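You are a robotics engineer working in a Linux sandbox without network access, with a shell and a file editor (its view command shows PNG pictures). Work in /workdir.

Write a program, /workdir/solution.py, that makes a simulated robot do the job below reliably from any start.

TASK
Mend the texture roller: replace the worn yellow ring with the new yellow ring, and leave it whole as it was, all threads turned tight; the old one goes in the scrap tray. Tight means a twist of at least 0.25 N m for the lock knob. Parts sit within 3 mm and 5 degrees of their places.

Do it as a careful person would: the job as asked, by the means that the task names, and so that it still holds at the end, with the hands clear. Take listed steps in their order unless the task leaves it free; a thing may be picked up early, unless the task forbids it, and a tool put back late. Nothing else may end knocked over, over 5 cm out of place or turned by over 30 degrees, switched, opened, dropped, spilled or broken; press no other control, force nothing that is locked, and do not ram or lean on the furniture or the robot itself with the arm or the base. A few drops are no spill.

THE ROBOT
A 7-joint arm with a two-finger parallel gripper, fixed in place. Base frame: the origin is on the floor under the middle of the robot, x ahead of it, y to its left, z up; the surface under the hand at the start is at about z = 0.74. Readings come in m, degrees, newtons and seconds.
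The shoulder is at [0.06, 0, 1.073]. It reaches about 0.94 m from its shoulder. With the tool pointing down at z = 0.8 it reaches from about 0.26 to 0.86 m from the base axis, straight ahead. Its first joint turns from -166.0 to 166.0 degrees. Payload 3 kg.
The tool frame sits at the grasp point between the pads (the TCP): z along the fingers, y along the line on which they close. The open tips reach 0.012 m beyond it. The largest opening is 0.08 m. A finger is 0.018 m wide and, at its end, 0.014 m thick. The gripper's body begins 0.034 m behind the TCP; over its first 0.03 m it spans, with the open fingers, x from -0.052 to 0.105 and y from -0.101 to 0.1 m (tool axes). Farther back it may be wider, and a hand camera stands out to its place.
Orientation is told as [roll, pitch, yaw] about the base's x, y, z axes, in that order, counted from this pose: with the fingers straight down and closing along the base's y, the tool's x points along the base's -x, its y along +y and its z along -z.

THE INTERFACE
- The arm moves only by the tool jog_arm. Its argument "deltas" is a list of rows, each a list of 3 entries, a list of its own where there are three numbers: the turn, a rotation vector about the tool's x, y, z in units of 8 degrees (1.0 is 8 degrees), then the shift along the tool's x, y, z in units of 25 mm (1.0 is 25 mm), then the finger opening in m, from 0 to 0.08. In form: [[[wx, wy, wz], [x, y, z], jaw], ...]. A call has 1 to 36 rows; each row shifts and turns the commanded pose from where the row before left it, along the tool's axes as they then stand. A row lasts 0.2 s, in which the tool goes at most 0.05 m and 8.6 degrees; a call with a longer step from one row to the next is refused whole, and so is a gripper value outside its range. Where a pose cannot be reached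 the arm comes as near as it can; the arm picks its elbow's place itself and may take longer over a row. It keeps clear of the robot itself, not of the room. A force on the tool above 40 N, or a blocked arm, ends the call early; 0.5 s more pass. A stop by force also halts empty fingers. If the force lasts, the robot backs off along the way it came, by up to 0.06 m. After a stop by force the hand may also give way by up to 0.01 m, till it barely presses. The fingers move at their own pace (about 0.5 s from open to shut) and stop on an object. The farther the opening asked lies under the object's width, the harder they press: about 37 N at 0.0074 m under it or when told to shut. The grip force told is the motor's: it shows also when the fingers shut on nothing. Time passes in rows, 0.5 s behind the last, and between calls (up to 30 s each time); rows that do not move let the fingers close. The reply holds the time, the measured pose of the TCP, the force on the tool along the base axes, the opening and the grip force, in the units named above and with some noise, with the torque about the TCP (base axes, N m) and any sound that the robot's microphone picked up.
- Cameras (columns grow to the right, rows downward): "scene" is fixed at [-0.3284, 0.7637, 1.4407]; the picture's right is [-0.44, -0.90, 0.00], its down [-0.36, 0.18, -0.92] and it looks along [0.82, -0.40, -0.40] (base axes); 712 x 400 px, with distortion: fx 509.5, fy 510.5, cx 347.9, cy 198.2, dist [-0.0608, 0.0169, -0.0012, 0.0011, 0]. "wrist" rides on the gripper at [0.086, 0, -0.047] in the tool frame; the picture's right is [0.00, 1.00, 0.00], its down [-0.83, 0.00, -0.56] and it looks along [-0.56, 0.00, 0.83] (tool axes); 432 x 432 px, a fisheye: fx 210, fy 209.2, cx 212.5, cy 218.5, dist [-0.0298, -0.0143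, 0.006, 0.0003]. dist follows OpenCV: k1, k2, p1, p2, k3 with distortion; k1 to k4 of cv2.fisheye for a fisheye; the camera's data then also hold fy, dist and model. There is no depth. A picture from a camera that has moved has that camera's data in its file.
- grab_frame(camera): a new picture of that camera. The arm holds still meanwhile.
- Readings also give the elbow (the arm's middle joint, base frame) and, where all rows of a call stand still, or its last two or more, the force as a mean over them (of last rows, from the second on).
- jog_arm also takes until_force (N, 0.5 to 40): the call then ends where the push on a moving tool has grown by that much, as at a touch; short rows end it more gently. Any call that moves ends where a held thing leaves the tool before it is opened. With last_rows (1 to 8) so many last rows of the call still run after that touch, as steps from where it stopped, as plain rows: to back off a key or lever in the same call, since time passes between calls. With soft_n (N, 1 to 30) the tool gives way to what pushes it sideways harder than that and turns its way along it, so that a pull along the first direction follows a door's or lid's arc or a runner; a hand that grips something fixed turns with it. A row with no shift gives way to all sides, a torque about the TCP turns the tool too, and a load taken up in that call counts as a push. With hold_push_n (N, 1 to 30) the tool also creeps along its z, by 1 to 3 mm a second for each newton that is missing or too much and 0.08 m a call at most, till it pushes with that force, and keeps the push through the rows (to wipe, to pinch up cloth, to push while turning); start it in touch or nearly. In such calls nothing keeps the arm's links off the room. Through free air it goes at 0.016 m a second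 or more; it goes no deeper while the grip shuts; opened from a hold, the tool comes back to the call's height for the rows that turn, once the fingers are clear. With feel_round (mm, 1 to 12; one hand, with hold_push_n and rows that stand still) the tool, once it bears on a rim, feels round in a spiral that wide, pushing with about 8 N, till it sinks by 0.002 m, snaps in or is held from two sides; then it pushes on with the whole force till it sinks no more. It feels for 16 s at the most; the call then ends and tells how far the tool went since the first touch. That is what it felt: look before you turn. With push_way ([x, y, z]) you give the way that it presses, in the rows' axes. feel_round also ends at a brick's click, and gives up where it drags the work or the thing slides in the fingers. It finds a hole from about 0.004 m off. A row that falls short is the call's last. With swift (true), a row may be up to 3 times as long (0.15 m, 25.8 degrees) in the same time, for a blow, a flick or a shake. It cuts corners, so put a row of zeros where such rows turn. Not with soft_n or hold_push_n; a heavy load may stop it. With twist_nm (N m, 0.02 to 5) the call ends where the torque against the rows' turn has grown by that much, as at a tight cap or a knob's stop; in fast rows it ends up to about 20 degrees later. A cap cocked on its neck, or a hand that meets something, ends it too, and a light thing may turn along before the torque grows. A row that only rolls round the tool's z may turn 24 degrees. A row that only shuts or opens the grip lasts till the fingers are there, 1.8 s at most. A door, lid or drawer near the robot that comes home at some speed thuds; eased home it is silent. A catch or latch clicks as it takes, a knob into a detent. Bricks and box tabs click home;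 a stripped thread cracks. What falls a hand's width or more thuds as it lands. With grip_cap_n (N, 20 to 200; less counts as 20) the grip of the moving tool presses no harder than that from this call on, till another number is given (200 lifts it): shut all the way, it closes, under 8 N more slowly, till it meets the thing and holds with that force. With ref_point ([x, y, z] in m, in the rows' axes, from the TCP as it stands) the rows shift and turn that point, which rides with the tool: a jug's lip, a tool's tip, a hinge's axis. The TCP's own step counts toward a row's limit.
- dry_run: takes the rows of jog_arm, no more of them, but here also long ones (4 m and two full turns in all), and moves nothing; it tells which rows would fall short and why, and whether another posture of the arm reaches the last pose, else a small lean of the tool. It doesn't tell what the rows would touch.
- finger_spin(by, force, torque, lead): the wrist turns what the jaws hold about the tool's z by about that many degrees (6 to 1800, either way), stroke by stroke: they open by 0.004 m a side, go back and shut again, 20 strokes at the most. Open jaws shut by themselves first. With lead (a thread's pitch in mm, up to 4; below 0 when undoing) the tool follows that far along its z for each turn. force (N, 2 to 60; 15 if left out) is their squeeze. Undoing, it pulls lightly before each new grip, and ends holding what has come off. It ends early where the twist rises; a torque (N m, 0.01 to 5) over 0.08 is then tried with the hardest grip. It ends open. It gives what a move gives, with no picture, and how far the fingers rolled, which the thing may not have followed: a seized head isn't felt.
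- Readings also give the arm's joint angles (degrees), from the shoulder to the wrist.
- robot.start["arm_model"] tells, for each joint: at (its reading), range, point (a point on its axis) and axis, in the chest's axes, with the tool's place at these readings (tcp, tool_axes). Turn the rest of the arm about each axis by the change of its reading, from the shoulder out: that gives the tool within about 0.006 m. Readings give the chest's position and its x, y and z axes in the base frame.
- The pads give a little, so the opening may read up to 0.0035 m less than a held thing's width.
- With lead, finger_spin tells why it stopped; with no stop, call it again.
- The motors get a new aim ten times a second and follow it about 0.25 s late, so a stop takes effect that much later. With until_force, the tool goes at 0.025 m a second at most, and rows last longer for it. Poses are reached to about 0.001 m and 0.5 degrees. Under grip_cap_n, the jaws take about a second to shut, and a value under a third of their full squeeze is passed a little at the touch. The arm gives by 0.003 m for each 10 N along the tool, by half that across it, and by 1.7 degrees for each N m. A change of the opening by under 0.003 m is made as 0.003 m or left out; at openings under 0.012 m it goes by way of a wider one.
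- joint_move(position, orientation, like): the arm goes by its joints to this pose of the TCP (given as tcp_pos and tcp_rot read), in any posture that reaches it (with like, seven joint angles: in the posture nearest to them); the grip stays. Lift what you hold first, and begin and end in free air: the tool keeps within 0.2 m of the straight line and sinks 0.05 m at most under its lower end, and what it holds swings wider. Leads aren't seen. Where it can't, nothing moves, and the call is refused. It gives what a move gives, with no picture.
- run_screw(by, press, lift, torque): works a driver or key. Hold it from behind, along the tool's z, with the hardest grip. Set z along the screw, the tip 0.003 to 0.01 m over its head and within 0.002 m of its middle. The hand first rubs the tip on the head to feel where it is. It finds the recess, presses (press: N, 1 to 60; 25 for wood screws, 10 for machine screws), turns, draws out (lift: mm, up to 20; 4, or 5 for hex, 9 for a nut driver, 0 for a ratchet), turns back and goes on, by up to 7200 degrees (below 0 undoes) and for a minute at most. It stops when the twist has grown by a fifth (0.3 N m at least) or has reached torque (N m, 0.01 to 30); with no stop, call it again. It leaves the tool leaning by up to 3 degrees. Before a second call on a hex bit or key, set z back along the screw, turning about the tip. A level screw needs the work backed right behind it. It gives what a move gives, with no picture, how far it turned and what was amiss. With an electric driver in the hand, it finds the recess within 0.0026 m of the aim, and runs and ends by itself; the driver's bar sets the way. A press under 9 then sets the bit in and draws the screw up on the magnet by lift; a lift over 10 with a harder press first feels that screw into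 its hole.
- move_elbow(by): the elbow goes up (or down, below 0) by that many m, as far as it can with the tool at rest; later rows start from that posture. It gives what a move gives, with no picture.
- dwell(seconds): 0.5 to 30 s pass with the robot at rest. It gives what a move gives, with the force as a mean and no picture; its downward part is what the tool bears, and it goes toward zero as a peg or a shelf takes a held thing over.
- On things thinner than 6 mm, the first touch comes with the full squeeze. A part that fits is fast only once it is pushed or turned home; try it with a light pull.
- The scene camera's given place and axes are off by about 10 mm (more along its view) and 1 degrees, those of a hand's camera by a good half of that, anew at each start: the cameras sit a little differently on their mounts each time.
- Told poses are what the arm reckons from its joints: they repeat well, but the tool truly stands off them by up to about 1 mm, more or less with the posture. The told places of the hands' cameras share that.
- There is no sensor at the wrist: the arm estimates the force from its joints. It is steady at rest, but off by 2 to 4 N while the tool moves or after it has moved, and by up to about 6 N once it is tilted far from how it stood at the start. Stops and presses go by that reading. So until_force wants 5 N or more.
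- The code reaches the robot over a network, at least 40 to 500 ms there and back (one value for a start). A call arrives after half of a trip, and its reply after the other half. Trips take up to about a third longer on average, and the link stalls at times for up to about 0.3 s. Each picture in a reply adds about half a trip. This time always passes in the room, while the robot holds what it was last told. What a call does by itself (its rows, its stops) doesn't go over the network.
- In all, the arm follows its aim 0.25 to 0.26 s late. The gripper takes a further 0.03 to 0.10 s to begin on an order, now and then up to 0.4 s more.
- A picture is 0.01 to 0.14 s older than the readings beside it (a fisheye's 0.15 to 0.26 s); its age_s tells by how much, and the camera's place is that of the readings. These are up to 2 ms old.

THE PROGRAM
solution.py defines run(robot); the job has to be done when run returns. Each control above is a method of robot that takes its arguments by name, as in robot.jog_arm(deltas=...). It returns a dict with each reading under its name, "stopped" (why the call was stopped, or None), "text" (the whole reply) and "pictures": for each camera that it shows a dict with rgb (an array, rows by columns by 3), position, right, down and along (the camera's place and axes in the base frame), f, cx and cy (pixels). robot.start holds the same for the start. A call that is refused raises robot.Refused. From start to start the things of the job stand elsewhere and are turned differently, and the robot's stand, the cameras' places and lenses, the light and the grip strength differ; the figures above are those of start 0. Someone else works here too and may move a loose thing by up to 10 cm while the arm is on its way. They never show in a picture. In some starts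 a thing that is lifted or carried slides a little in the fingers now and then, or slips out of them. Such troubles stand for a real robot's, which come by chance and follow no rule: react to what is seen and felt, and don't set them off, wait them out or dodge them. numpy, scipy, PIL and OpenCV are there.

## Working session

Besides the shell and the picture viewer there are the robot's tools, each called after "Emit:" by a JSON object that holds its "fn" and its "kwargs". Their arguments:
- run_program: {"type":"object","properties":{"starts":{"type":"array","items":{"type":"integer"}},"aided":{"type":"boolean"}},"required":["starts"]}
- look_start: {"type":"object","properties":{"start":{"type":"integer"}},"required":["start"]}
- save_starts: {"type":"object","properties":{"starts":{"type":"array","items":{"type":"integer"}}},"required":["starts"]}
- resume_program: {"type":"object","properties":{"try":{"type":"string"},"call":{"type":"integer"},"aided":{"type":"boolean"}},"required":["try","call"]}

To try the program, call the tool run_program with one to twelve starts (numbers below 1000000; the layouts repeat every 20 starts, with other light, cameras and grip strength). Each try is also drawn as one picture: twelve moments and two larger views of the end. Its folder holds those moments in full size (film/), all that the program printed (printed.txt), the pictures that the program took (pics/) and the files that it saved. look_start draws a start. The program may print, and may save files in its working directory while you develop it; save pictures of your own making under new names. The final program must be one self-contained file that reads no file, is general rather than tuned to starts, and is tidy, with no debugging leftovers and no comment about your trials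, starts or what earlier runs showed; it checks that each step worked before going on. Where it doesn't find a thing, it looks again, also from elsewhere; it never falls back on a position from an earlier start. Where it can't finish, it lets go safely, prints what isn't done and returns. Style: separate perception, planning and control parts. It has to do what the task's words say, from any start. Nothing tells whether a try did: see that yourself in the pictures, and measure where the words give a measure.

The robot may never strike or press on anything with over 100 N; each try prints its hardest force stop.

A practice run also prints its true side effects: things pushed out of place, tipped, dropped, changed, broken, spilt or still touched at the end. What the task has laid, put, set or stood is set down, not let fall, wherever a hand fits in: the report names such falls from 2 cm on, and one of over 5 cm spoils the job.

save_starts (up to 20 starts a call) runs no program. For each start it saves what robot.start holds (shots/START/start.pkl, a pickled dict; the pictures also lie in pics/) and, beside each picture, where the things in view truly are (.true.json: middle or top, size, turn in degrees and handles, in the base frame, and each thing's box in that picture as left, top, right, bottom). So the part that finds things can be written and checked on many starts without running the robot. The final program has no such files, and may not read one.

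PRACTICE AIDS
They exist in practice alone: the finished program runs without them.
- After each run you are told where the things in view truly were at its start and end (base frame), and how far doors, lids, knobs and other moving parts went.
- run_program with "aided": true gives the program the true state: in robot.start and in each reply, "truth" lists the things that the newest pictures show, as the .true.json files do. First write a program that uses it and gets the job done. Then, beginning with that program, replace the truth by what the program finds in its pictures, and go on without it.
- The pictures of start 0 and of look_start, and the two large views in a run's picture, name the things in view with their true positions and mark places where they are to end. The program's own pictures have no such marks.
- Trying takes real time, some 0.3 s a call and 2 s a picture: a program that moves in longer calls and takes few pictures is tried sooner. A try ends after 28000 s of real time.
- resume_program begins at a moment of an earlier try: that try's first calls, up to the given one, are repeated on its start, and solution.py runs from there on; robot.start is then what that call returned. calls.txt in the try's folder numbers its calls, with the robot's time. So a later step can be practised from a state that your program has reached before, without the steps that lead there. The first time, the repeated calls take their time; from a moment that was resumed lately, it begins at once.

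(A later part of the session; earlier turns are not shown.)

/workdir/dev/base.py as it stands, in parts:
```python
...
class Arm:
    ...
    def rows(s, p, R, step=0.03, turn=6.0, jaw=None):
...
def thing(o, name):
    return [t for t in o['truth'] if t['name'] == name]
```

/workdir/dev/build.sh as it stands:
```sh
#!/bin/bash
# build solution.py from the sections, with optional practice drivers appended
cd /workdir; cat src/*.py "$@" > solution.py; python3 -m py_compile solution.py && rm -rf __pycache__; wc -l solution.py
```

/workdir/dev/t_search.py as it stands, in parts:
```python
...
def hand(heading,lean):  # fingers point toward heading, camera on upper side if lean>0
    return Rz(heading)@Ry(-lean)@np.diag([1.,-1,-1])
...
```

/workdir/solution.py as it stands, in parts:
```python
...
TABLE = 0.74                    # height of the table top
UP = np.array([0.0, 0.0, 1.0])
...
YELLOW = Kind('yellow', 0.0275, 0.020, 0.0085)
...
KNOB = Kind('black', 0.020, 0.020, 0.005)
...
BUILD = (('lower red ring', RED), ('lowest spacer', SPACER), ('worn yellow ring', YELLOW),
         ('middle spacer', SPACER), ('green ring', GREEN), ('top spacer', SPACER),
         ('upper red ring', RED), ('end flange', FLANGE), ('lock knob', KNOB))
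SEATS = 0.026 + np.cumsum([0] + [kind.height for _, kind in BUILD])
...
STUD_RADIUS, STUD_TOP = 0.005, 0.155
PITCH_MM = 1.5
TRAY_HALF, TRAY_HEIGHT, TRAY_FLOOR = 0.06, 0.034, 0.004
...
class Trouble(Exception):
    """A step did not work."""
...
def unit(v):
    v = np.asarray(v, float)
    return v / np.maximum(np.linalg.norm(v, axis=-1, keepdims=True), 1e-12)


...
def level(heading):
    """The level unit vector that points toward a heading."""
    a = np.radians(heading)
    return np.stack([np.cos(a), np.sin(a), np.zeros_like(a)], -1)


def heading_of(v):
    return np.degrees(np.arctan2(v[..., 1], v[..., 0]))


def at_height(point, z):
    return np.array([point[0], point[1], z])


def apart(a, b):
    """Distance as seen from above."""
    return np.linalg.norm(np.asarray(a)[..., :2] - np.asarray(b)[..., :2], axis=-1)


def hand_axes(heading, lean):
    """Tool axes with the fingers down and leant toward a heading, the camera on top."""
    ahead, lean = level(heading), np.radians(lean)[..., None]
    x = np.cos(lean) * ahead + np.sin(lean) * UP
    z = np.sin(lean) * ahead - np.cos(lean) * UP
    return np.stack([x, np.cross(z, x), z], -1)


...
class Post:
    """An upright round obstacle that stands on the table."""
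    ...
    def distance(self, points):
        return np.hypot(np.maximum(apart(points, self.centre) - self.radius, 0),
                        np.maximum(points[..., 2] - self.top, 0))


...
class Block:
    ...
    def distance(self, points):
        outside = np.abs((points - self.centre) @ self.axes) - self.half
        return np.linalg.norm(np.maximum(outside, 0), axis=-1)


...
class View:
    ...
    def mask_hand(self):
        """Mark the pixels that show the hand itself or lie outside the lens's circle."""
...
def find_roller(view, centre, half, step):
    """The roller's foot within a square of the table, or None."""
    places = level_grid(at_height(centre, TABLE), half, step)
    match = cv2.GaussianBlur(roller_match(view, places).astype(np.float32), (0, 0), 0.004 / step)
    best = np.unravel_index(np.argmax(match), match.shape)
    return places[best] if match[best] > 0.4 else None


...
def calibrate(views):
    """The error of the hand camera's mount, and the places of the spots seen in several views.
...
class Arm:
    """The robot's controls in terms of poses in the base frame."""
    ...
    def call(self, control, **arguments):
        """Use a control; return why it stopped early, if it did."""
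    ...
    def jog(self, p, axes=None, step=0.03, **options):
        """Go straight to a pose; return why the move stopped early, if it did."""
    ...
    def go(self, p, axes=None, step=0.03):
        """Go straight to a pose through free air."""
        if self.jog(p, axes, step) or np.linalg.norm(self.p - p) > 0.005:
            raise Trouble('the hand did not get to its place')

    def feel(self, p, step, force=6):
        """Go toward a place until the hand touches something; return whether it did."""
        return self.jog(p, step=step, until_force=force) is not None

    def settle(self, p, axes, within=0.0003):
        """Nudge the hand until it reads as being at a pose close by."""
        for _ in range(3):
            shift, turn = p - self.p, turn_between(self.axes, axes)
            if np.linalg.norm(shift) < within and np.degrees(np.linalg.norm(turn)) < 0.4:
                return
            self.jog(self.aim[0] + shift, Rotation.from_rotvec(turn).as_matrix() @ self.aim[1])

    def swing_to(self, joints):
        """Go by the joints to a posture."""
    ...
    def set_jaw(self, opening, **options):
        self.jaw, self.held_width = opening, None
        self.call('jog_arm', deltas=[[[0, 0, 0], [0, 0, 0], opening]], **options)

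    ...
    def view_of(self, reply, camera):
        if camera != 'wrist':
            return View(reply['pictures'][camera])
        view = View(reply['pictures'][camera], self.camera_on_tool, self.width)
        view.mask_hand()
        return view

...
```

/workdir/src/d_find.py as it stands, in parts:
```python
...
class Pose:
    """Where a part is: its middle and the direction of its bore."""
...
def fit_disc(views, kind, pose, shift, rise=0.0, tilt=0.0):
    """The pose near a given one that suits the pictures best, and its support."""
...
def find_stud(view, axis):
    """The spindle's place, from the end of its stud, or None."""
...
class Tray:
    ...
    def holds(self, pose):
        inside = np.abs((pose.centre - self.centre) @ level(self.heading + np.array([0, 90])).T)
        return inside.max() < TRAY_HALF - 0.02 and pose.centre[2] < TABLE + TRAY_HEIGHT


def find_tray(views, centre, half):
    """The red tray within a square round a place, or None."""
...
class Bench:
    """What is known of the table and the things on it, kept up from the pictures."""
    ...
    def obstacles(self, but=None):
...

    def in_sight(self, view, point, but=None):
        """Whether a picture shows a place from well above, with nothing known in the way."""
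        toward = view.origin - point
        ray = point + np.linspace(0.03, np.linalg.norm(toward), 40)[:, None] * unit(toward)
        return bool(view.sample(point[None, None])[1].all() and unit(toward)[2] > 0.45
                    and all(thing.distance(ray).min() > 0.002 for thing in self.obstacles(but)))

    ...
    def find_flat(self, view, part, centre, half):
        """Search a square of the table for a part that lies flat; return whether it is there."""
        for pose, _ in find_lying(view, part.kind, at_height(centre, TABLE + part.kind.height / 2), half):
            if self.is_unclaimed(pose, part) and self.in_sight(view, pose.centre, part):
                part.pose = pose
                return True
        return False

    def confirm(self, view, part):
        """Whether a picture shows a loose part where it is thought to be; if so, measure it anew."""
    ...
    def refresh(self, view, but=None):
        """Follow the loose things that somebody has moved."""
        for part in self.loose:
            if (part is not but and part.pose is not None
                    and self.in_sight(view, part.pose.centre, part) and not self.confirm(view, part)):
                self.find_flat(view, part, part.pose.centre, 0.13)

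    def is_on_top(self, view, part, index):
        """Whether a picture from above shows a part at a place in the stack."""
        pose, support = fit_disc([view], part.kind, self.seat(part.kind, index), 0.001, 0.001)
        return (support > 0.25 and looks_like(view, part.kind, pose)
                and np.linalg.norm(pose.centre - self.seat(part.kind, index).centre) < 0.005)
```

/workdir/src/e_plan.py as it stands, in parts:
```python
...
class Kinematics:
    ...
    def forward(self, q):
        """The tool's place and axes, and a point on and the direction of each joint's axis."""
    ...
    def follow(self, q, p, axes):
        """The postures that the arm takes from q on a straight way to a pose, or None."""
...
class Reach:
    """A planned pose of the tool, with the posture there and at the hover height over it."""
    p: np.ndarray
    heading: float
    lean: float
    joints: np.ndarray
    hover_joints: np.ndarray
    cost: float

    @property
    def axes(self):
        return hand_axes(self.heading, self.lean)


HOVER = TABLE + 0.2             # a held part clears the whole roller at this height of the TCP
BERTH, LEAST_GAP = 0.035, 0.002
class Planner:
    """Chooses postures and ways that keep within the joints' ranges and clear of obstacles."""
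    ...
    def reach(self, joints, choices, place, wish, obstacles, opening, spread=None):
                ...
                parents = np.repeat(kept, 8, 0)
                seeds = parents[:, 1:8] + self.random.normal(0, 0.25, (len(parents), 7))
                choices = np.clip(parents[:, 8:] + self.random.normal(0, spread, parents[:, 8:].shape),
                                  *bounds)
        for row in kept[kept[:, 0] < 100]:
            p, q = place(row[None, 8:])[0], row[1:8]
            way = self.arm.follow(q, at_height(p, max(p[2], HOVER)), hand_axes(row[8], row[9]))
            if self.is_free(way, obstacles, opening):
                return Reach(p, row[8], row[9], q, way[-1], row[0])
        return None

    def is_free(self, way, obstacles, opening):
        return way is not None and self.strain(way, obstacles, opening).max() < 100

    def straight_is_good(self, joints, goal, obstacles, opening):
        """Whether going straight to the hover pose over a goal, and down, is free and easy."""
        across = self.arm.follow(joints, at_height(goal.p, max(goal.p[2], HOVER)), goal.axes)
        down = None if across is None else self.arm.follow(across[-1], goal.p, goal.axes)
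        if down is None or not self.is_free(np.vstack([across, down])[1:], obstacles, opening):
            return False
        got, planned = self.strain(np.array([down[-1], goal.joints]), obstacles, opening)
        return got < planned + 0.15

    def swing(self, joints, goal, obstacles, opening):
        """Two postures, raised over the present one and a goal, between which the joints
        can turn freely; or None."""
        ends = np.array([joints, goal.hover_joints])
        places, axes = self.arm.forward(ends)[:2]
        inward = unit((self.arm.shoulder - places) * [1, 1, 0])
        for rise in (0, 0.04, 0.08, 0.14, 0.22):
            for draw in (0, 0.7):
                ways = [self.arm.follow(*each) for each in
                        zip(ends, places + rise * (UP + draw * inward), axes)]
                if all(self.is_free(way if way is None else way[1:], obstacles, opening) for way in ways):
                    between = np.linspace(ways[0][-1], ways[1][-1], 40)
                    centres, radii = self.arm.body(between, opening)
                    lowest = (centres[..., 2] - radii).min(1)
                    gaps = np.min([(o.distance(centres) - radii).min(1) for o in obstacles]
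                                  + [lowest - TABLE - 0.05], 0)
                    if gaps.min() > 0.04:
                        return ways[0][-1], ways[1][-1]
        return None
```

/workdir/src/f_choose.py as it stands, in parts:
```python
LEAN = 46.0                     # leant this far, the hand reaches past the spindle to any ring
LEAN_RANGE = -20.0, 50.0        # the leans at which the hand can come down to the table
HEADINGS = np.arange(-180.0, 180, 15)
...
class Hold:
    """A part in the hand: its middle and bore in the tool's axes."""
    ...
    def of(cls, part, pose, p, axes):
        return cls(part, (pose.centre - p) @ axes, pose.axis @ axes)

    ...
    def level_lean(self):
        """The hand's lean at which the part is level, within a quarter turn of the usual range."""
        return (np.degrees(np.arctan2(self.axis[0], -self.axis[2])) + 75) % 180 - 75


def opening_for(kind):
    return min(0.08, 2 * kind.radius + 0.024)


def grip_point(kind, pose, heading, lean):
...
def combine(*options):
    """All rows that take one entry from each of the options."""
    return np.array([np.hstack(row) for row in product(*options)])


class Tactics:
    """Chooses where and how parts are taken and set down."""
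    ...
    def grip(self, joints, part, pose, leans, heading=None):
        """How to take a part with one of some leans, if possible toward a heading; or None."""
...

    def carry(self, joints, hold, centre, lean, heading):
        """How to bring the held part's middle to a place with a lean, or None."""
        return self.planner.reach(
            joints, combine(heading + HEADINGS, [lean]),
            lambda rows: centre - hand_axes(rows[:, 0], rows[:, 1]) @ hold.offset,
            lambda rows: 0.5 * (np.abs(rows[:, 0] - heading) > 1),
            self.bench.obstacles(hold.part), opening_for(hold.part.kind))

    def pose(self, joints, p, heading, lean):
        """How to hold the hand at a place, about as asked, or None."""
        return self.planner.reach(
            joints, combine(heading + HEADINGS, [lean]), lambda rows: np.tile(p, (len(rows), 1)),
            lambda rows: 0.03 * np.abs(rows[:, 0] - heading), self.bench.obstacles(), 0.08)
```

```bash
cd /workdir && python3 - <<'E'
s=open('src/f_choose.py').read()
s=s.replace("""def opening_for(kind):
    return min(0.08, 2 * kind.radius + 0.024)
""","""def opening_for(kind, spare=0.024):
    return min(0.08, 2 * kind.radius + spare)
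""").replace("self.bench.obstacles(hold.part), opening_for(hold.part.kind))","self.bench.obstacles(), opening_for(hold.part.kind, 0.014))")
open('src/f_choose.py','w').write(s)
s=open('src/e_plan.py').read()
s=s.replace("""    hover_joints: np.ndarray
    cost: float
""","""    hover_joints: np.ndarray
    cost: float
    obstacles: list
    opening: float

    @property
    def hover(self):
        return at_height(self.p, max(self.p[2], HOVER))
""").replace("return Reach(p, row[8], row[9], q, way[-1], row[0])","return Reach(p, row[8], row[9], q, way[-1], row[0], obstacles, opening)")
s=s.replace("def straight_is_good(self, joints, goal, obstacles, opening):","def straight_is_good(self, joints, goal):").replace("""        across = self.arm.follow(joints, at_height(goal.p, max(goal.p[2], HOVER)), goal.axes)
""","""        obstacles, opening = goal.obstacles, goal.opening
        across = self.arm.follow(joints, goal.hover, goal.axes)
""").replace("def swing(self, joints, goal, obstacles, opening):","def swing(self, joints, goal):").replace("""        ends = np.array([joints, goal.hover_joints])
""","""        obstacles, opening = goal.obstacles, goal.opening
        ends = np.array([joints, goal.hover_joints])
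""")
open('src/e_plan.py','w').write(s)
E
cat > src/h_job.py <<'E'

LOOK = 0.06                     # the hand takes its last look from this far over its goal
TIGHT_NM = 0.5

# The round of looks over the roller: turn from its bearing, lean, way back and height.
SURVEY = ((-180, 0, 0.12, 0.36), (-270, 0, 0, 0.23), (-180, 0, 0, 0.23), (-90, 0, 0, 0.23),
          (0, 0, 0, 0.23), (-20, 46, 0, 0.21), (-10, 35, 0.05, 0.36))


def need(thing, missing):
    if thing is None:
        raise Trouble(missing)
    return thing


class Job:
    """Takes, over and over, the step that the state of the bench calls for."""

    def __init__(self, robot):
        self.arm = Arm(robot)
        self.planner = Planner(self.arm.kinematics)
        self.bench = self.tactics = self.hold = self.heading = self.worn = self.wanted = None
        self.tight = False

    # ---- getting about ------------------------------------------------------------------

    def rise(self):
        if self.arm.p[2] < HOVER - 0.005:
            self.arm.go(at_height(self.arm.aim[0], HOVER))

    def travel(self, goal, aside=0.0):
        """Bring the hand to the hover pose over a goal."""
        arm = self.arm
        self.rise()
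        if not self.planner.straight_is_good(arm.joints, goal):
            first, second = need(self.planner.swing(arm.joints, goal), 'there is no free way')
            p, axes = arm.kinematics.forward(first[None])[:2]
            if np.linalg.norm(p[0] - arm.p) > 0.005:
                arm.go(p[0], axes[0])
            arm.swing_to(second)
        arm.go(goal.hover + aside, goal.axes)

    def look_from(self, p, heading, lean, obstacles):
        goal = self.planner.reach(
            self.arm.joints, combine(heading + HEADINGS, [lean]), lambda rows: np.tile(p, (len(rows), 1)),
            lambda rows: 0.03 * np.abs(rows[:, 0] - heading), obstacles, 0.08)
        self.travel(need(goal, 'a place to look from is out of reach'))
        return self.arm.picture()

    def check_way_down(self, p, goal, but=None):
        way = self.arm.kinematics.follow(self.arm.joints, p, goal.axes)
        if not self.planner.is_free(way, self.bench.obstacles(but), goal.opening):
            raise Trouble('the way down is not free')

    # ---- looking ------------------------------------------------------------------------

    def glimpses(self):
        """The start's pictures, then new ones from round the robot."""
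        yield from (self.arm.view_of(self.arm.robot.start, camera) for camera in ('wrist', 'scene'))
        for bearing in (0, 55, 110, -55, -110):
            yield self.look_from(0.42 * level(bearing) + (TABLE + 0.42) * UP, bearing - 180, 0, [])
            yield self.arm.picture('scene')

    def survey(self):
        """Find the roller, look at it from all round, and learn the camera and the bench."""
        arm = self.arm
        arm.jaw, arm.camera_error = 0.08, np.zeros(6)
        sightings = (find_roller(view, np.zeros(3), 1.0, 0.005) for view in self.glimpses())
        roller = need(next((s for s in sightings if s is not None), None), 'the roller is not found')
        views = []
        for turn, lean, back, height in SURVEY:
            bearing = heading_of(roller - arm.kinematics.shoulder)
            views.append(self.look_from(roller - back * level(bearing) + height * UP, bearing + turn,
                                        lean, [Post(roller, 0.04, TABLE + SEATS[-1] + 0.005)]))
            if len(views) == 1:
                roller = need(find_roller(views[0], roller, 0.2, 0.002), 'the roller is not found')
        arm.camera_error, spots = calibrate(views)
        for view in views:
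            view.mask_hand()
        self.bench = bench = Bench(views, spots, need(find_roller(views[0], roller, 0.05, 0.001),
                                                      'the roller is not found'))
        self.tactics = Tactics(self.planner, bench)
        self.worn = next(part for part in bench.stack if part.kind == YELLOW)
        self.wanted = [bench.new if part is self.worn else part for part in bench.stack]

    def vantages(self, centre):
        """Pictures from over a place, then from round the roller."""
        bench, shoulder = self.bench, self.arm.kinematics.shoulder
        bearing = heading_of(bench.axis - shoulder)
        places = [centre] + [bench.axis + 0.2 * level(bearing + turn) for turn in (180, -90, 90)]
        for place in places:
            out = (place - shoulder) * [1, 1, 0]
            place = shoulder + unit(out) * np.clip(np.linalg.norm(out), 0.45, 0.75)
            for turn in (-80, 0):
                yield self.look_from(at_height(place, TABLE + 0.28), heading_of(out) + turn, 35,
                                     bench.obstacles())

    def search(self, part):
        """Find a part whose place is not known."""
        bench, last = self.bench, self.arm.p
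        self.arm.set_jaw(0.08)
        for view in self.vantages(last):
            if bench.is_on_top(view, part, len(bench.stack)):
                bench.loose.remove(part)
                bench.stack.append(part)
                return
            bench.refresh(view)
            if bench.find_flat(view, part, view.origin, 0.4):
                return
        raise Trouble(f'the {part.name} is not found')

    def search_tray(self):
        for view in self.vantages(self.bench.axis):
            self.bench.tray = find_tray([view], view.origin, 0.4)
            if self.bench.tray is not None:
                return
        raise Trouble('the scrap tray is not found')

    def look_at_hold(self):
        """Take a picture and measure how the held part sits in the fingers."""
        view, hold = self.arm.picture(), self.hold
        kind = hold.part.kind
        pose, support = fit_disc([view], kind, hold.pose(*view.tool), 0.002, 0.002)
        tilted, better = fit_disc([view], kind, pose, 0.002, 0.002, 0.12)
        if better > support + 0.05:
            pose, support = tilted, better
        if support > 0.25:
            self.hold = Hold.of(hold.part, pose, *view.tool)
        return view

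    # ---- taking and setting down --------------------------------------------------------

    def grasp(self, part, pose, p, axes):
        """Come down round a part and close the fingers on it."""
        arm = self.arm
        if arm.feel(p, 0.004):
            if arm.p[2] > p[2] + 0.003:
                raise Trouble(f'the hand met something over the {part.name}')
            p = at_height(p, arm.p[2] + 0.0015)
        for lift in (0, 0.002):
            arm.settle(p + lift * UP, axes, 0.0006)
            arm.set_jaw(0.0, grip_cap_n=40)
            if -0.005 < arm.width - 2 * part.kind.radius < 0.002:
                return self.have(part, pose)
            arm.set_jaw(opening_for(part.kind))
        raise Trouble(f'the fingers did not close on the {part.name}')

    def have(self, part, pose):
        self.arm.held_width = self.arm.width
        self.hold = Hold.of(part, pose, self.arm.p, self.arm.axes)
        (self.bench.stack if part in self.bench.stack else self.bench.loose).remove(part)

    def take(self, part, goal):
        """Pick up a loose part; return False if it has been moved meanwhile."""
        arm, bench, expected = self.arm, self.bench, part.pose
        arm.jaw = goal.opening
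        self.travel(goal)
        arm.go(goal.p + LOOK * UP)
        view = arm.picture()
        if not (bench.confirm(view, part) or bench.find_flat(view, part, expected.centre, 0.15)):
            part.pose = None
            return False
        bench.refresh(view, part)
        if apart(part.pose.centre, expected.centre) > 0.012:
            return False
        p = goal.p + part.pose.centre - expected.centre
        self.check_way_down(p, goal, part)
        self.grasp(part, part.pose, p, goal.axes)
        self.rise()
        return True

    def draw_off(self):
        """Lift the held part straight off the spindle."""
        arm = self.arm
        for _ in range(4):
            foot = self.hold.pose(arm.p, arm.axes).centre[2] - self.hold.part.kind.height / 2
            if not arm.feel(arm.aim[0] + max(TABLE + STUD_TOP + 0.005 - foot, 0.001) * UP, 0.005, 15):
                return self.rise()
        raise Trouble(f'the {self.hold.part.name} does not come off the spindle')

    def set_down(self, p):
        """Lower the held part until it rests, with the TCP at about p, and let go."""
        arm, part = self.arm, self.hold.part
        rests = arm.feel(p + 0.004 * UP, 0.005) or arm.feel(p - 0.005 * UP, 0.001)
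        if not rests or arm.p[2] > p[2] + 0.006:
            raise Trouble(f'the {part.name} did not come to rest at the expected height')
        self.let_go()

    def let_go(self):
        self.arm.set_jaw(opening_for(self.hold.part.kind, 0.014))
        self.hold = None

    def lay(self, spot=None, heading=None):
        """Lay the held part flat on a free spot of the table."""
        arm, bench, part = self.arm, self.bench, self.hold.part
        if spot is None:
            spot, heading = self.spot_for(part, arm.joints, heading_of(arm.axes[:, 1]) + 90)
        lean = np.clip(self.hold.level_lean, *LEAN_RANGE)
        goal = need(self.tactics.carry(arm.joints, self.hold, self.hold.resting(spot, lean), lean, heading),
                    f'there is no way to lay the {part.name} down')
        self.travel(goal)
        arm.go(goal.p + LOOK * UP)
        bench.refresh(self.look_at_hold())
        bench.reserve(spot)
        if any(thing.distance(spot) < part.kind.radius + 0.02 for thing in bench.obstacles()):
            raise Trouble(f'the spot for the {part.name} is taken')
        p = self.hold.resting(spot, lean) - goal.axes @ self.hold.offset
        self.check_way_down(at_height(p, max(p[2], goal.p[2])), goal)
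        self.set_down(p)
        part.pose = Pose(spot, UP)
        bench.loose.append(part)

    def lean_for(self, part):
        """The lean with which a part is brought to its place."""
        return 0.0 if part.kind == KNOB or part is self.worn else LEAN

    def spot_for(self, part, joints, heading):
        return need(self.tactics.spot(joints, part, self.lean_for(part), heading),
                    f'there is no room for the {part.name}')

    def fetch(self, part, heading):
        """Take a loose part as its place needs it, or else lay it where that can be done.

        Returns whether the part is now in the hand.
        """
        goal = self.tactics.grip(self.arm.joints, part, part.pose, [self.lean_for(part)], heading)
        if goal is not None and goal.cost < 1.5:
            return self.take(part, goal)
        goal = self.tactics.grip(self.arm.joints, part, part.pose, np.arange(0, 51, 10))
        if self.take(part, need(goal, f'the {part.name} is out of reach')):
            self.lay()
        return False

    # ---- the steps of the job -----------------------------------------------------------

    def take_off(self):
        """Take the top part off the spindle and lay it on the table."""
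        arm, bench = self.arm, self.bench
        part, index = bench.stack[-1], len(bench.stack) - 1
        pose = bench.seat(part.kind, index)
        goal = need(self.tactics.grip(arm.joints, part, pose, [LEAN], self.heading),
                    f'the {part.name} is out of reach')
        self.heading, arm.jaw = goal.heading, goal.opening
        self.travel(goal)
        view = arm.picture()
        bench.refresh(view)
        if not bench.is_on_top(view, part, index):
            raise Trouble(f'the {part.name} is not on top of the roller')
        spot, heading = self.spot_for(part, arm.joints, goal.heading)
        stud = find_stud(view, bench.axis)
        shift = np.zeros(3) if stud is None else stud - bench.axis
        arm.go(at_height(goal.p + shift, max(goal.p[2] + 0.01, TABLE + STUD_TOP + 0.005)))
        self.grasp(part, Pose(pose.centre + shift, UP), goal.p + shift, goal.axes)
        self.draw_off()
        self.lay(spot, heading)

    def over_knob(self, height):
        """Bring the open fingers down round the knob, the tool along the spindle."""
        arm, bench = self.arm, self.bench
        p = bench.axis + height * UP
        if apart(arm.p, p) > 0.006 or arm.axes[2, 2] > -0.99:
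            goal = self.tactics.grip(arm.joints, self.wanted[-1], bench.seat(KNOB, len(BUILD) - 1), [0])
            arm.jaw = opening_for(KNOB)
            self.travel(need(goal, 'the lock knob is out of reach'))
        elif arm.width < 0.045:
            arm.set_jaw(opening_for(KNOB, 0.014))
        upright = hand_axes(heading_of(arm.axes[:, 0]), 0.0)
        if arm.jog(p, upright, 0.004, until_force=8):
            raise Trouble('the hand met something at the lock knob')
        arm.settle(p, upright)

    def spin(self, turns, **options):
        stopped = self.arm.call('finger_spin', by=360 * turns, lead=np.sign(turns) * PITCH_MM,
                                force=25, **options)
        self.arm.aim, self.arm.jaw = (self.arm.p, self.arm.axes), min(self.arm.width, 0.08)
        return stopped or ''

    def unscrew(self):
        """Spin the knob off its stud and lay it on the table."""
        arm, knob = self.arm, self.bench.stack[-1]
        self.over_knob(SEATS[-2] + 0.015)
        for _ in range(8):
            if 'come off' in self.spin(-2.5, torque=1.0):
                break
            self.over_knob(min(arm.p[2] - TABLE, SEATS[-2] + 0.024))
        else:
            raise Trouble('the lock knob does not come off')
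        arm.set_jaw(0.0, grip_cap_n=40)
        if abs(arm.width - 2 * KNOB.radius) > 0.005:
            raise Trouble('the lock knob is not in the fingers')
        self.have(knob, Pose(arm.p + 0.005 * arm.axes[:, 2], UP))
        self.draw_off()
        self.lay()

    def scrap(self):
        """Set the worn ring down in the tray."""
        arm, bench, part = self.arm, self.bench, self.worn
        if not self.fetch(part, None):
            return
        for _ in range(3):
            tray = bench.tray
            centre = tray.centre + (TRAY_FLOOR + part.kind.height / 2) * UP
            goal = need(self.tactics.carry(arm.joints, self.hold, centre, 0.0, tray.heading + 45, 0),
                        'the scrap tray is out of reach')
            self.travel(goal)
            bench.tray = need(find_tray([self.look_at_hold()], tray.centre, 0.13),
                              'the scrap tray is not where it was')
            if apart(bench.tray.centre, tray.centre) < 0.012 and abs(
                    (bench.tray.heading - tray.heading + 45) % 90 - 45) < 8:
                centre = at_height(bench.tray.centre, centre[2])
                p = centre - goal.axes @ self.hold.offset
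                arm.go(p + 0.045 * UP)
                self.set_down(p)
                part.pose = Pose(centre, UP)
                bench.loose.append(part)
                return

    def feel_round(self, width_mm, push):
        """Press the held part down and feel round for the way in."""
        arm = self.arm
        arm.call('jog_arm', deltas=[[[0, 0, 0], [0, 0, 0], arm.jaw]] * 4, feel_round=width_mm,
                 hold_push_n=push, push_way=(-UP @ arm.axes).tolist())
        arm.aim = arm.p, arm.axes

    def put_on(self):
        """Thread the next part on the spindle, down to its seat."""
        arm, bench = self.arm, self.bench
        part = self.wanted[len(bench.stack)]
        if not self.fetch(part, self.heading):
            return
        seat = bench.seat(part.kind).centre
        goal = need(self.tactics.carry(arm.joints, self.hold, seat, LEAN, self.heading),
                    'the spindle is out of reach')
        self.travel(goal, -0.045 * level(goal.heading))
        view = self.look_at_hold()
        if self.hold.pose(*view.tool).tilt > 4:
            raise Trouble(f'the {part.name} sits askew in the fingers')
        stud = find_stud(view, bench.axis)
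        p = at_height(bench.axis if stud is None else stud, seat[2]) - goal.axes @ self.hold.offset
        over = p + (STUD_TOP + 0.004 - SEATS[len(bench.stack)]) * UP
        arm.go(at_height(over, max(over[2], arm.p[2])))
        arm.go(over)
        arm.settle(over, goal.axes)
        for _ in range(3):
            touched = arm.feel(at_height(arm.aim[0], p[2] - 0.004), 0.002)
            if touched and arm.p[2] < p[2] + 0.003:
                self.let_go()
                bench.stack.append(part)
                return
            if not touched:
                break
            self.feel_round(4, 8)
        self.draw_off()
        raise Trouble(f'the {part.name} did not go down to its seat')

    def start_knob(self):
        """Set the knob on the stud."""
        arm, bench, knob = self.arm, self.bench, self.wanted[-1]
        if not self.fetch(knob, None):
            return
        on_top = bench.axis + (STUD_TOP + KNOB.height / 2) * UP
        goal = need(self.tactics.carry(arm.joints, self.hold, on_top, 0.0, heading_of(arm.axes[:, 0])),
                    'the spindle is out of reach')
        self.travel(goal)
        self.look_at_hold()
        p = on_top - goal.axes @ self.hold.offset
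        arm.go(p + 0.004 * UP)
        arm.settle(p + 0.004 * UP, goal.axes)
        if not arm.feel(arm.aim[0] - 0.011 * UP, 0.001):
            raise Trouble('the lock knob did not meet the stud')
        if arm.p[2] > p[2] - 0.002:
            self.feel_round(4, 8)
        self.hold = arm.held_width = None
        bench.stack.append(knob)
        self.spin(1.5, torque=TIGHT_NM)

    def tighten(self):
        """Spin the knob down until it is tight."""
        for _ in range(6):
            self.over_knob(SEATS[-2] + 0.019)
            if self.spin(2.5, torque=TIGHT_NM):
                self.tight = True
                return
        raise Trouble('the lock knob does not get tight')

    def next_step(self):
        """The step that comes next and a word on it; None when the job is done."""
        bench = self.bench
        if bench is None:
            return 'look at the bench', self.survey
        if self.hold is not None:
            return f'lay the {self.hold.part.name} down', self.lay
        for part in bench.loose:
            if part.pose is None:
                return f'look for the {part.name}', lambda: self.search(part)
        if bench.tray is None:
            return 'look for the scrap tray', self.search_tray
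        if bench.stack != self.wanted[:len(bench.stack)]:
            top = bench.stack[-1]
            return f'take off the {top.name}', self.unscrew if top.kind == KNOB else self.take_off
        if not bench.tray.holds(self.worn.pose):
            return 'put the worn yellow ring in the scrap tray', self.scrap
        if bench.stack != self.wanted:
            part = self.wanted[len(bench.stack)]
            return f'put on the {part.name}', self.start_knob if part.kind == KNOB else self.put_on
        if not self.tight:
            return 'turn the lock knob tight', self.tighten
        return None

    def recover(self, trouble):
        """Get the hand clear after a step that did not work."""
        if isinstance(trouble, Dropped):
            part = self.hold.part
            self.hold, part.pose = None, None
            self.bench.loose.append(part)
        if self.hold is None:
            self.arm.set_jaw(min(0.08, self.arm.width + 0.02) if not isinstance(trouble, Dropped) else 0.07)
        self.rise()

    def work(self):
        troubles = 0
        for _ in range(80):
            step = self.next_step()
            if step is None or troubles > 8:
                break
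            print(step[0])
            try:
                step[1]()
            except Trouble as trouble:
                print(f'  trouble: {trouble}')
                troubles += 1
                self.recover(trouble)
        self.rise()
        self.arm.go(self.arm.aim[0] + 0.05 * UP)
        print('done' if step is None else f'not done: {step[0]}')


def run(robot):
    Job(robot).work()
E
python3 - <<'E'
s=open('/workdir/src/f_choose.py').read()
s=s.replace('''+ 75) % 180 - 75
''','''+ 75) % 180 - 75

    def resting(self, spot, lean):
        """The part's middle when it touches the table over a spot, the hand leant that far."""
        tilt, kind = np.radians(abs(lean - self.level_lean)), self.part.kind
        return at_height(spot, TABLE + kind.radius * np.sin(tilt) + kind.height / 2 * np.cos(tilt))
''').replace("def carry(self, joints, hold, centre, lean, heading):","def carry(self, joints, hold, centre, lean, heading, insist=0.5):").replace("            lambda rows: 0.5 * (np.abs(rows[:, 0] - heading) > 1),\n            self.bench.obstacles(), opening_for(hold","            lambda rows: insist * (np.abs(rows[:, 0] - heading) > 1),\n            self.bench.obstacles(), opening_for(hold")
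s=s[:s.index("\n    def pose(self, joints, p, heading, lean):")]+"\n"
open('/workdir/src/f_choose.py','w').write(s)
s=open('/workdir/src/d_find.py').read()
s=s.replace('''    def in_sight(self''','''    def reserve(self, spot):
        """Keep a spot of the table from being chosen again."""
        self.room[apart(self.places, spot) < 0.015] = 0

    def in_sight(self''')
open('/workdir/src/d_find.py','w').write(s)
E
cat > dev/drv_log.py <<'E'


# ---- practice logging ----
import pickle, time, builtins, traceback
LOG=open('log.txt','w'); np.set_printoptions(precision=4,suppress=True,linewidth=250,legacy='1.25')
def log(*a): builtins.print(*a,file=LOG,flush=True)
def print(*a):
    log('##',*a); t=' '.join(map(str,a))
    if 'trouble' in t or 'done' in t or 'look for' in t: builtins.print(t)
STATE={'n':0,'pic':0,'truth':None,'job':None}
class Spy:
    def __init__(s,r): s._r=r; s.start=r.start; s.Refused=r.Refused
    def __getattr__(s,name):
        def f(**k):
            STATE['n']+=1
            try: o=getattr(s._r,name)(**k)
            except s.Refused as e: log(STATE['n'],name,'REFUSED',e); raise
            if name=='grab_frame':
                STATE['truth']=o.get('truth'); return o
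            if name=='dwell': return o
            a={x:y for x,y in k.items() if x not in('deltas','like','orientation','position','push_way')}
            extra=[l for l in o['text'].split('\n') if not l.startswith(('t:','tcp','ft_','width','finger_f','joint','elbow','chest','stopped','done'))]
            log(STATE['n'],name[:6],len(k.get('deltas',[])),a or '','t%.0f'%o['t'],o['tcp_pos'],o['tcp_rot'],'F',o['ft_force'],'w',o['width'],(o['stopped'] or '')[:150],'|'.join(extra)[:260])
            return o
        return f
_picture=Arm.picture
def picture(self,camera='wrist'):
    v=_picture(self,camera); STATE['pic']+=1; j=STATE['job']
    d=dict(v.__dict__); d['rgb']=np.uint8(v.rgb); d['clear']=np.uint8(v.clear)
    pickle.dump((d,STATE['truth'],j.hold and (j.hold.part.name,j.hold.offset,j.hold.axis)),open('v%03d.pkl'%STATE['n'],'wb')); log(STATE['n'],'PICTURE',np.degrees(self.joints).round())
    return v
Arm.picture=picture
def terr(c):
    T=[t for t in STATE['truth'] or [] if 'centre' in t]
    if not T: return ''
    t=min(T,key=lambda t:np.linalg.norm(np.array(t['centre'])-c)); return '%s err %s tilt %s'%(t['name'],((c-t['centre'])*1e3).round(1),t.get('tilt'))
def spy(name,show):
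    f=globals()[name]
    def g(*a,**k):
        r=f(*a,**k); s=show(r,*a,**k)
        if s: log('    ',name,s)
        return r
    globals()[name]=g
def show_fit(r,views,kind,pose,shift,rise=0,tilt=0):
    import sys
    who=sys._getframe(2).f_code.co_name
    if who in('confirm',) and r[1]>0.45 or who=='<listcomp>' or who=='find_lying': return ''
    return '%s %s %.2f moved %s tilt %.1f %s'%(who,kind.colour,r[1],((r[0].centre-pose.centre)*1e3).round(1),r[0].tilt,terr(r[0].centre))
spy('fit_disc',show_fit)
spy('find_stud',lambda r,v,a:'None' if r is None else str(((r-a)*1e3).round(2)))
spy('find_tray',lambda r,*a:'None' if r is None else '%s %.1f'%(r.centre,r.heading))
spy('find_lying',lambda r,v,kind,c,h:'%s %s'%(kind.colour,[(p.centre,round(q,2)) for p,q in r])) 
spy('calibrate',lambda r,v:'%s %s'%((r[0][:3]*1e3).round(2),np.degrees(r[0][3:]).round(2)))
spy('fingertip_shift',lambda r,*a:'None' if r is None else str((r*1e3).round(2)))
_reach=Planner.reach
def reach(self,*a,**k):
    import sys
    g=_reach(self,*a,**k); log('     plan',sys._getframe(1).f_code.co_name,g and 'h %.0f lean %.0f cost %.2f %s %s'%(g.heading,g.lean,g.cost,g.p,np.degrees(g.joints).round())); return g
Planner.reach=reach
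_next=Job.next_step
def next_step(self):
    if self.bench is not None:
        pickle.dump({k:v for k,v in self.__dict__.items() if k not in('arm','planner','tactics')}|{'cam':self.arm.camera_error,'on_tool':self.arm.camera_on_tool,'kin':self.arm.kinematics,'aim':self.arm.aim,'jaw':self.arm.jaw,'held':self.arm.held_width} ,open('s%03d.pkl'%STATE['n'],'wb')) if False else None
    log('-- call',STATE['n']); return _next(self)
Job.next_step=next_step
def run(robot):
    STATE['job']=job=Job(Spy(robot))
    try: job.work()
    except Exception: log(traceback.format_exc()); raise
E
dev/build.sh dev/drv_log.py; python3 -m pyflakes solution.py 2>/dev/null | head
```

```text
1647 solution.py
```

Emit:
{"fn": "run_program", "kwargs": {"starts": [1,18], "aided": true}}

```text
start 1: the program ran to its end; ended at 453 s after 176 calls; force stops 0; side effects: none; picture: runs/008_start1/film.png
truly, at the start (base frame, m): red ring middle [0.3, 0.755, 0.776], turned 0.0 degrees; new yellow ring middle [0.417, 0.71, 0.75], turned 29.0 degrees; white spacer middle [0.3, 0.755, 0.819], turned 0.0 degrees; green ring middle [0.3, 0.755, 0.834], turned 0.0 degrees; white spacer middle [0.3, 0.755, 0.848], turned 0.0 degrees; red ring middle [0.3, 0.755, 0.863], turned 0.0 degrees; end flange middle [0.3, 0.755, 0.878], turned 0.0 degrees; lock knob middle [0.3, 0.755, 0.893], turned 0.0 degrees; worn yellow ring middle [0.3, 0.755, 0.805], turned 0.0 degrees; scrap tray top [0.03, 0.785, 0.744], turned 0.0 degrees
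truly, at the end (base frame, m): red ring middle [0.3, 0.755, 0.776], turned 1.0 degrees; new yellow ring middle [0.417, 0.71, 0.75], turned 29.0 degrees; white spacer middle [0.357, 0.5, 0.744], turned 0.0 degrees; green ring middle [0.547, 0.644, 0.75], turned -90.0 degrees; white spacer middle [0.284, 0.573, 0.744], turned 0.0 degrees; red ring middle [0.117, 0.572, 0.75], turned 39.0 degrees; end flange middle [0.43, 0.574, 0.745], turned 0.0 degrees; lock knob middle [0.213, 0.669, 0.75], turned 42.0 degrees; worn yellow ring middle [0.3, 0.755, 0.805], turned 1.0 degrees; scrap tray top [0.03, 0.785, 0.744], turned 0.0 degrees; leaflet middle [0.346, 1.071, 0.873], turned -1.0 degrees; scrap tray middle [0.03, 0.785, 0.757], turned 0.0 degrees
  trouble: the top spacer is not on top of the roller
  trouble: the top spacer is not on top of the roller
  trouble: the worn yellow ring is not on top of the roller
  trouble: the worn yellow ring is not on top of the roller
  trouble: the worn yellow ring is not on top of the roller
  trouble: the worn yellow ring is not on top of the roller
  trouble: the worn yellow ring is not on top of the roller
  trouble: the worn yellow ring is not on top of the roller
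  trouble: the worn yellow ring is not on top of the roller
not done: take off the worn yellow ring

start 18: the program ran to its end; ended at 265 s after 38 calls; force stops 0; side effects: roll knob is still touched; picture: runs/008_start18/film.png
truly, at the start (base frame, m): red ring middle [0.655, 0.05, 0.776], turned -90.0 degrees; white spacer middle [0.655, 0.05, 0.79], turned -90.0 degrees; new yellow ring middle [0.819, -0.015, 0.75], turned 102.0 degrees; white spacer middle [0.655, 0.05, 0.819], turned -90.0 degrees; green ring middle [0.655, 0.05, 0.834], turned -90.0 degrees; white spacer middle [0.655, 0.05, 0.848], turned -90.0 degrees; red ring middle [0.655, 0.05, 0.863], turned -90.0 degrees; end flange middle [0.655, 0.05, 0.878], turned -90.0 degrees; lock knob middle [0.655, 0.05, 0.893], turned -90.0 degrees; worn yellow ring middle [0.655, 0.05, 0.805], turned -90.0 degrees; scrap tray top [0.685, 0.32, 0.744], turned -90.0 degrees
truly, at the end (base frame, m): red ring middle [0.655, 0.05, 0.776], turned -90.0 degrees; white spacer middle [0.655, 0.05, 0.79], turned -90.0 degrees; new yellow ring middle [0.819, -0.015, 0.75], turned 102.0 degrees; white spacer middle [0.655, 0.05, 0.819], turned -90.0 degrees; green ring middle [0.655, 0.05, 0.834], turned -90.0 degrees; white spacer middle [0.655, 0.05, 0.848], turned -90.0 degrees; red ring middle [0.655, 0.05, 0.863], turned -90.0 degrees; end flange middle [0.655, 0.05, 0.878], turned -90.0 degrees; lock knob middle [0.655, 0.05, 0.984], turned -10.0 degrees; worn yellow ring middle [0.655, 0.05, 0.805], turned -90.0 degrees; scrap tray top [0.685, 0.32, 0.744], turned -90.0 degrees; scrap tray middle [0.685, 0.32, 0.757], turned -90.0 degrees; leaflet middle [1.041, 0.023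, 0.873], turned -90.0 degrees
  trouble: there is no free way
  trouble: there is no free way
  trouble: there is no free way
  trouble: there is no free way
  trouble: there is no free way
  trouble: there is no free way
  trouble: there is no free way
  trouble: there is no free way
  trouble: there is no free way
not done: lay the lock knob down
```

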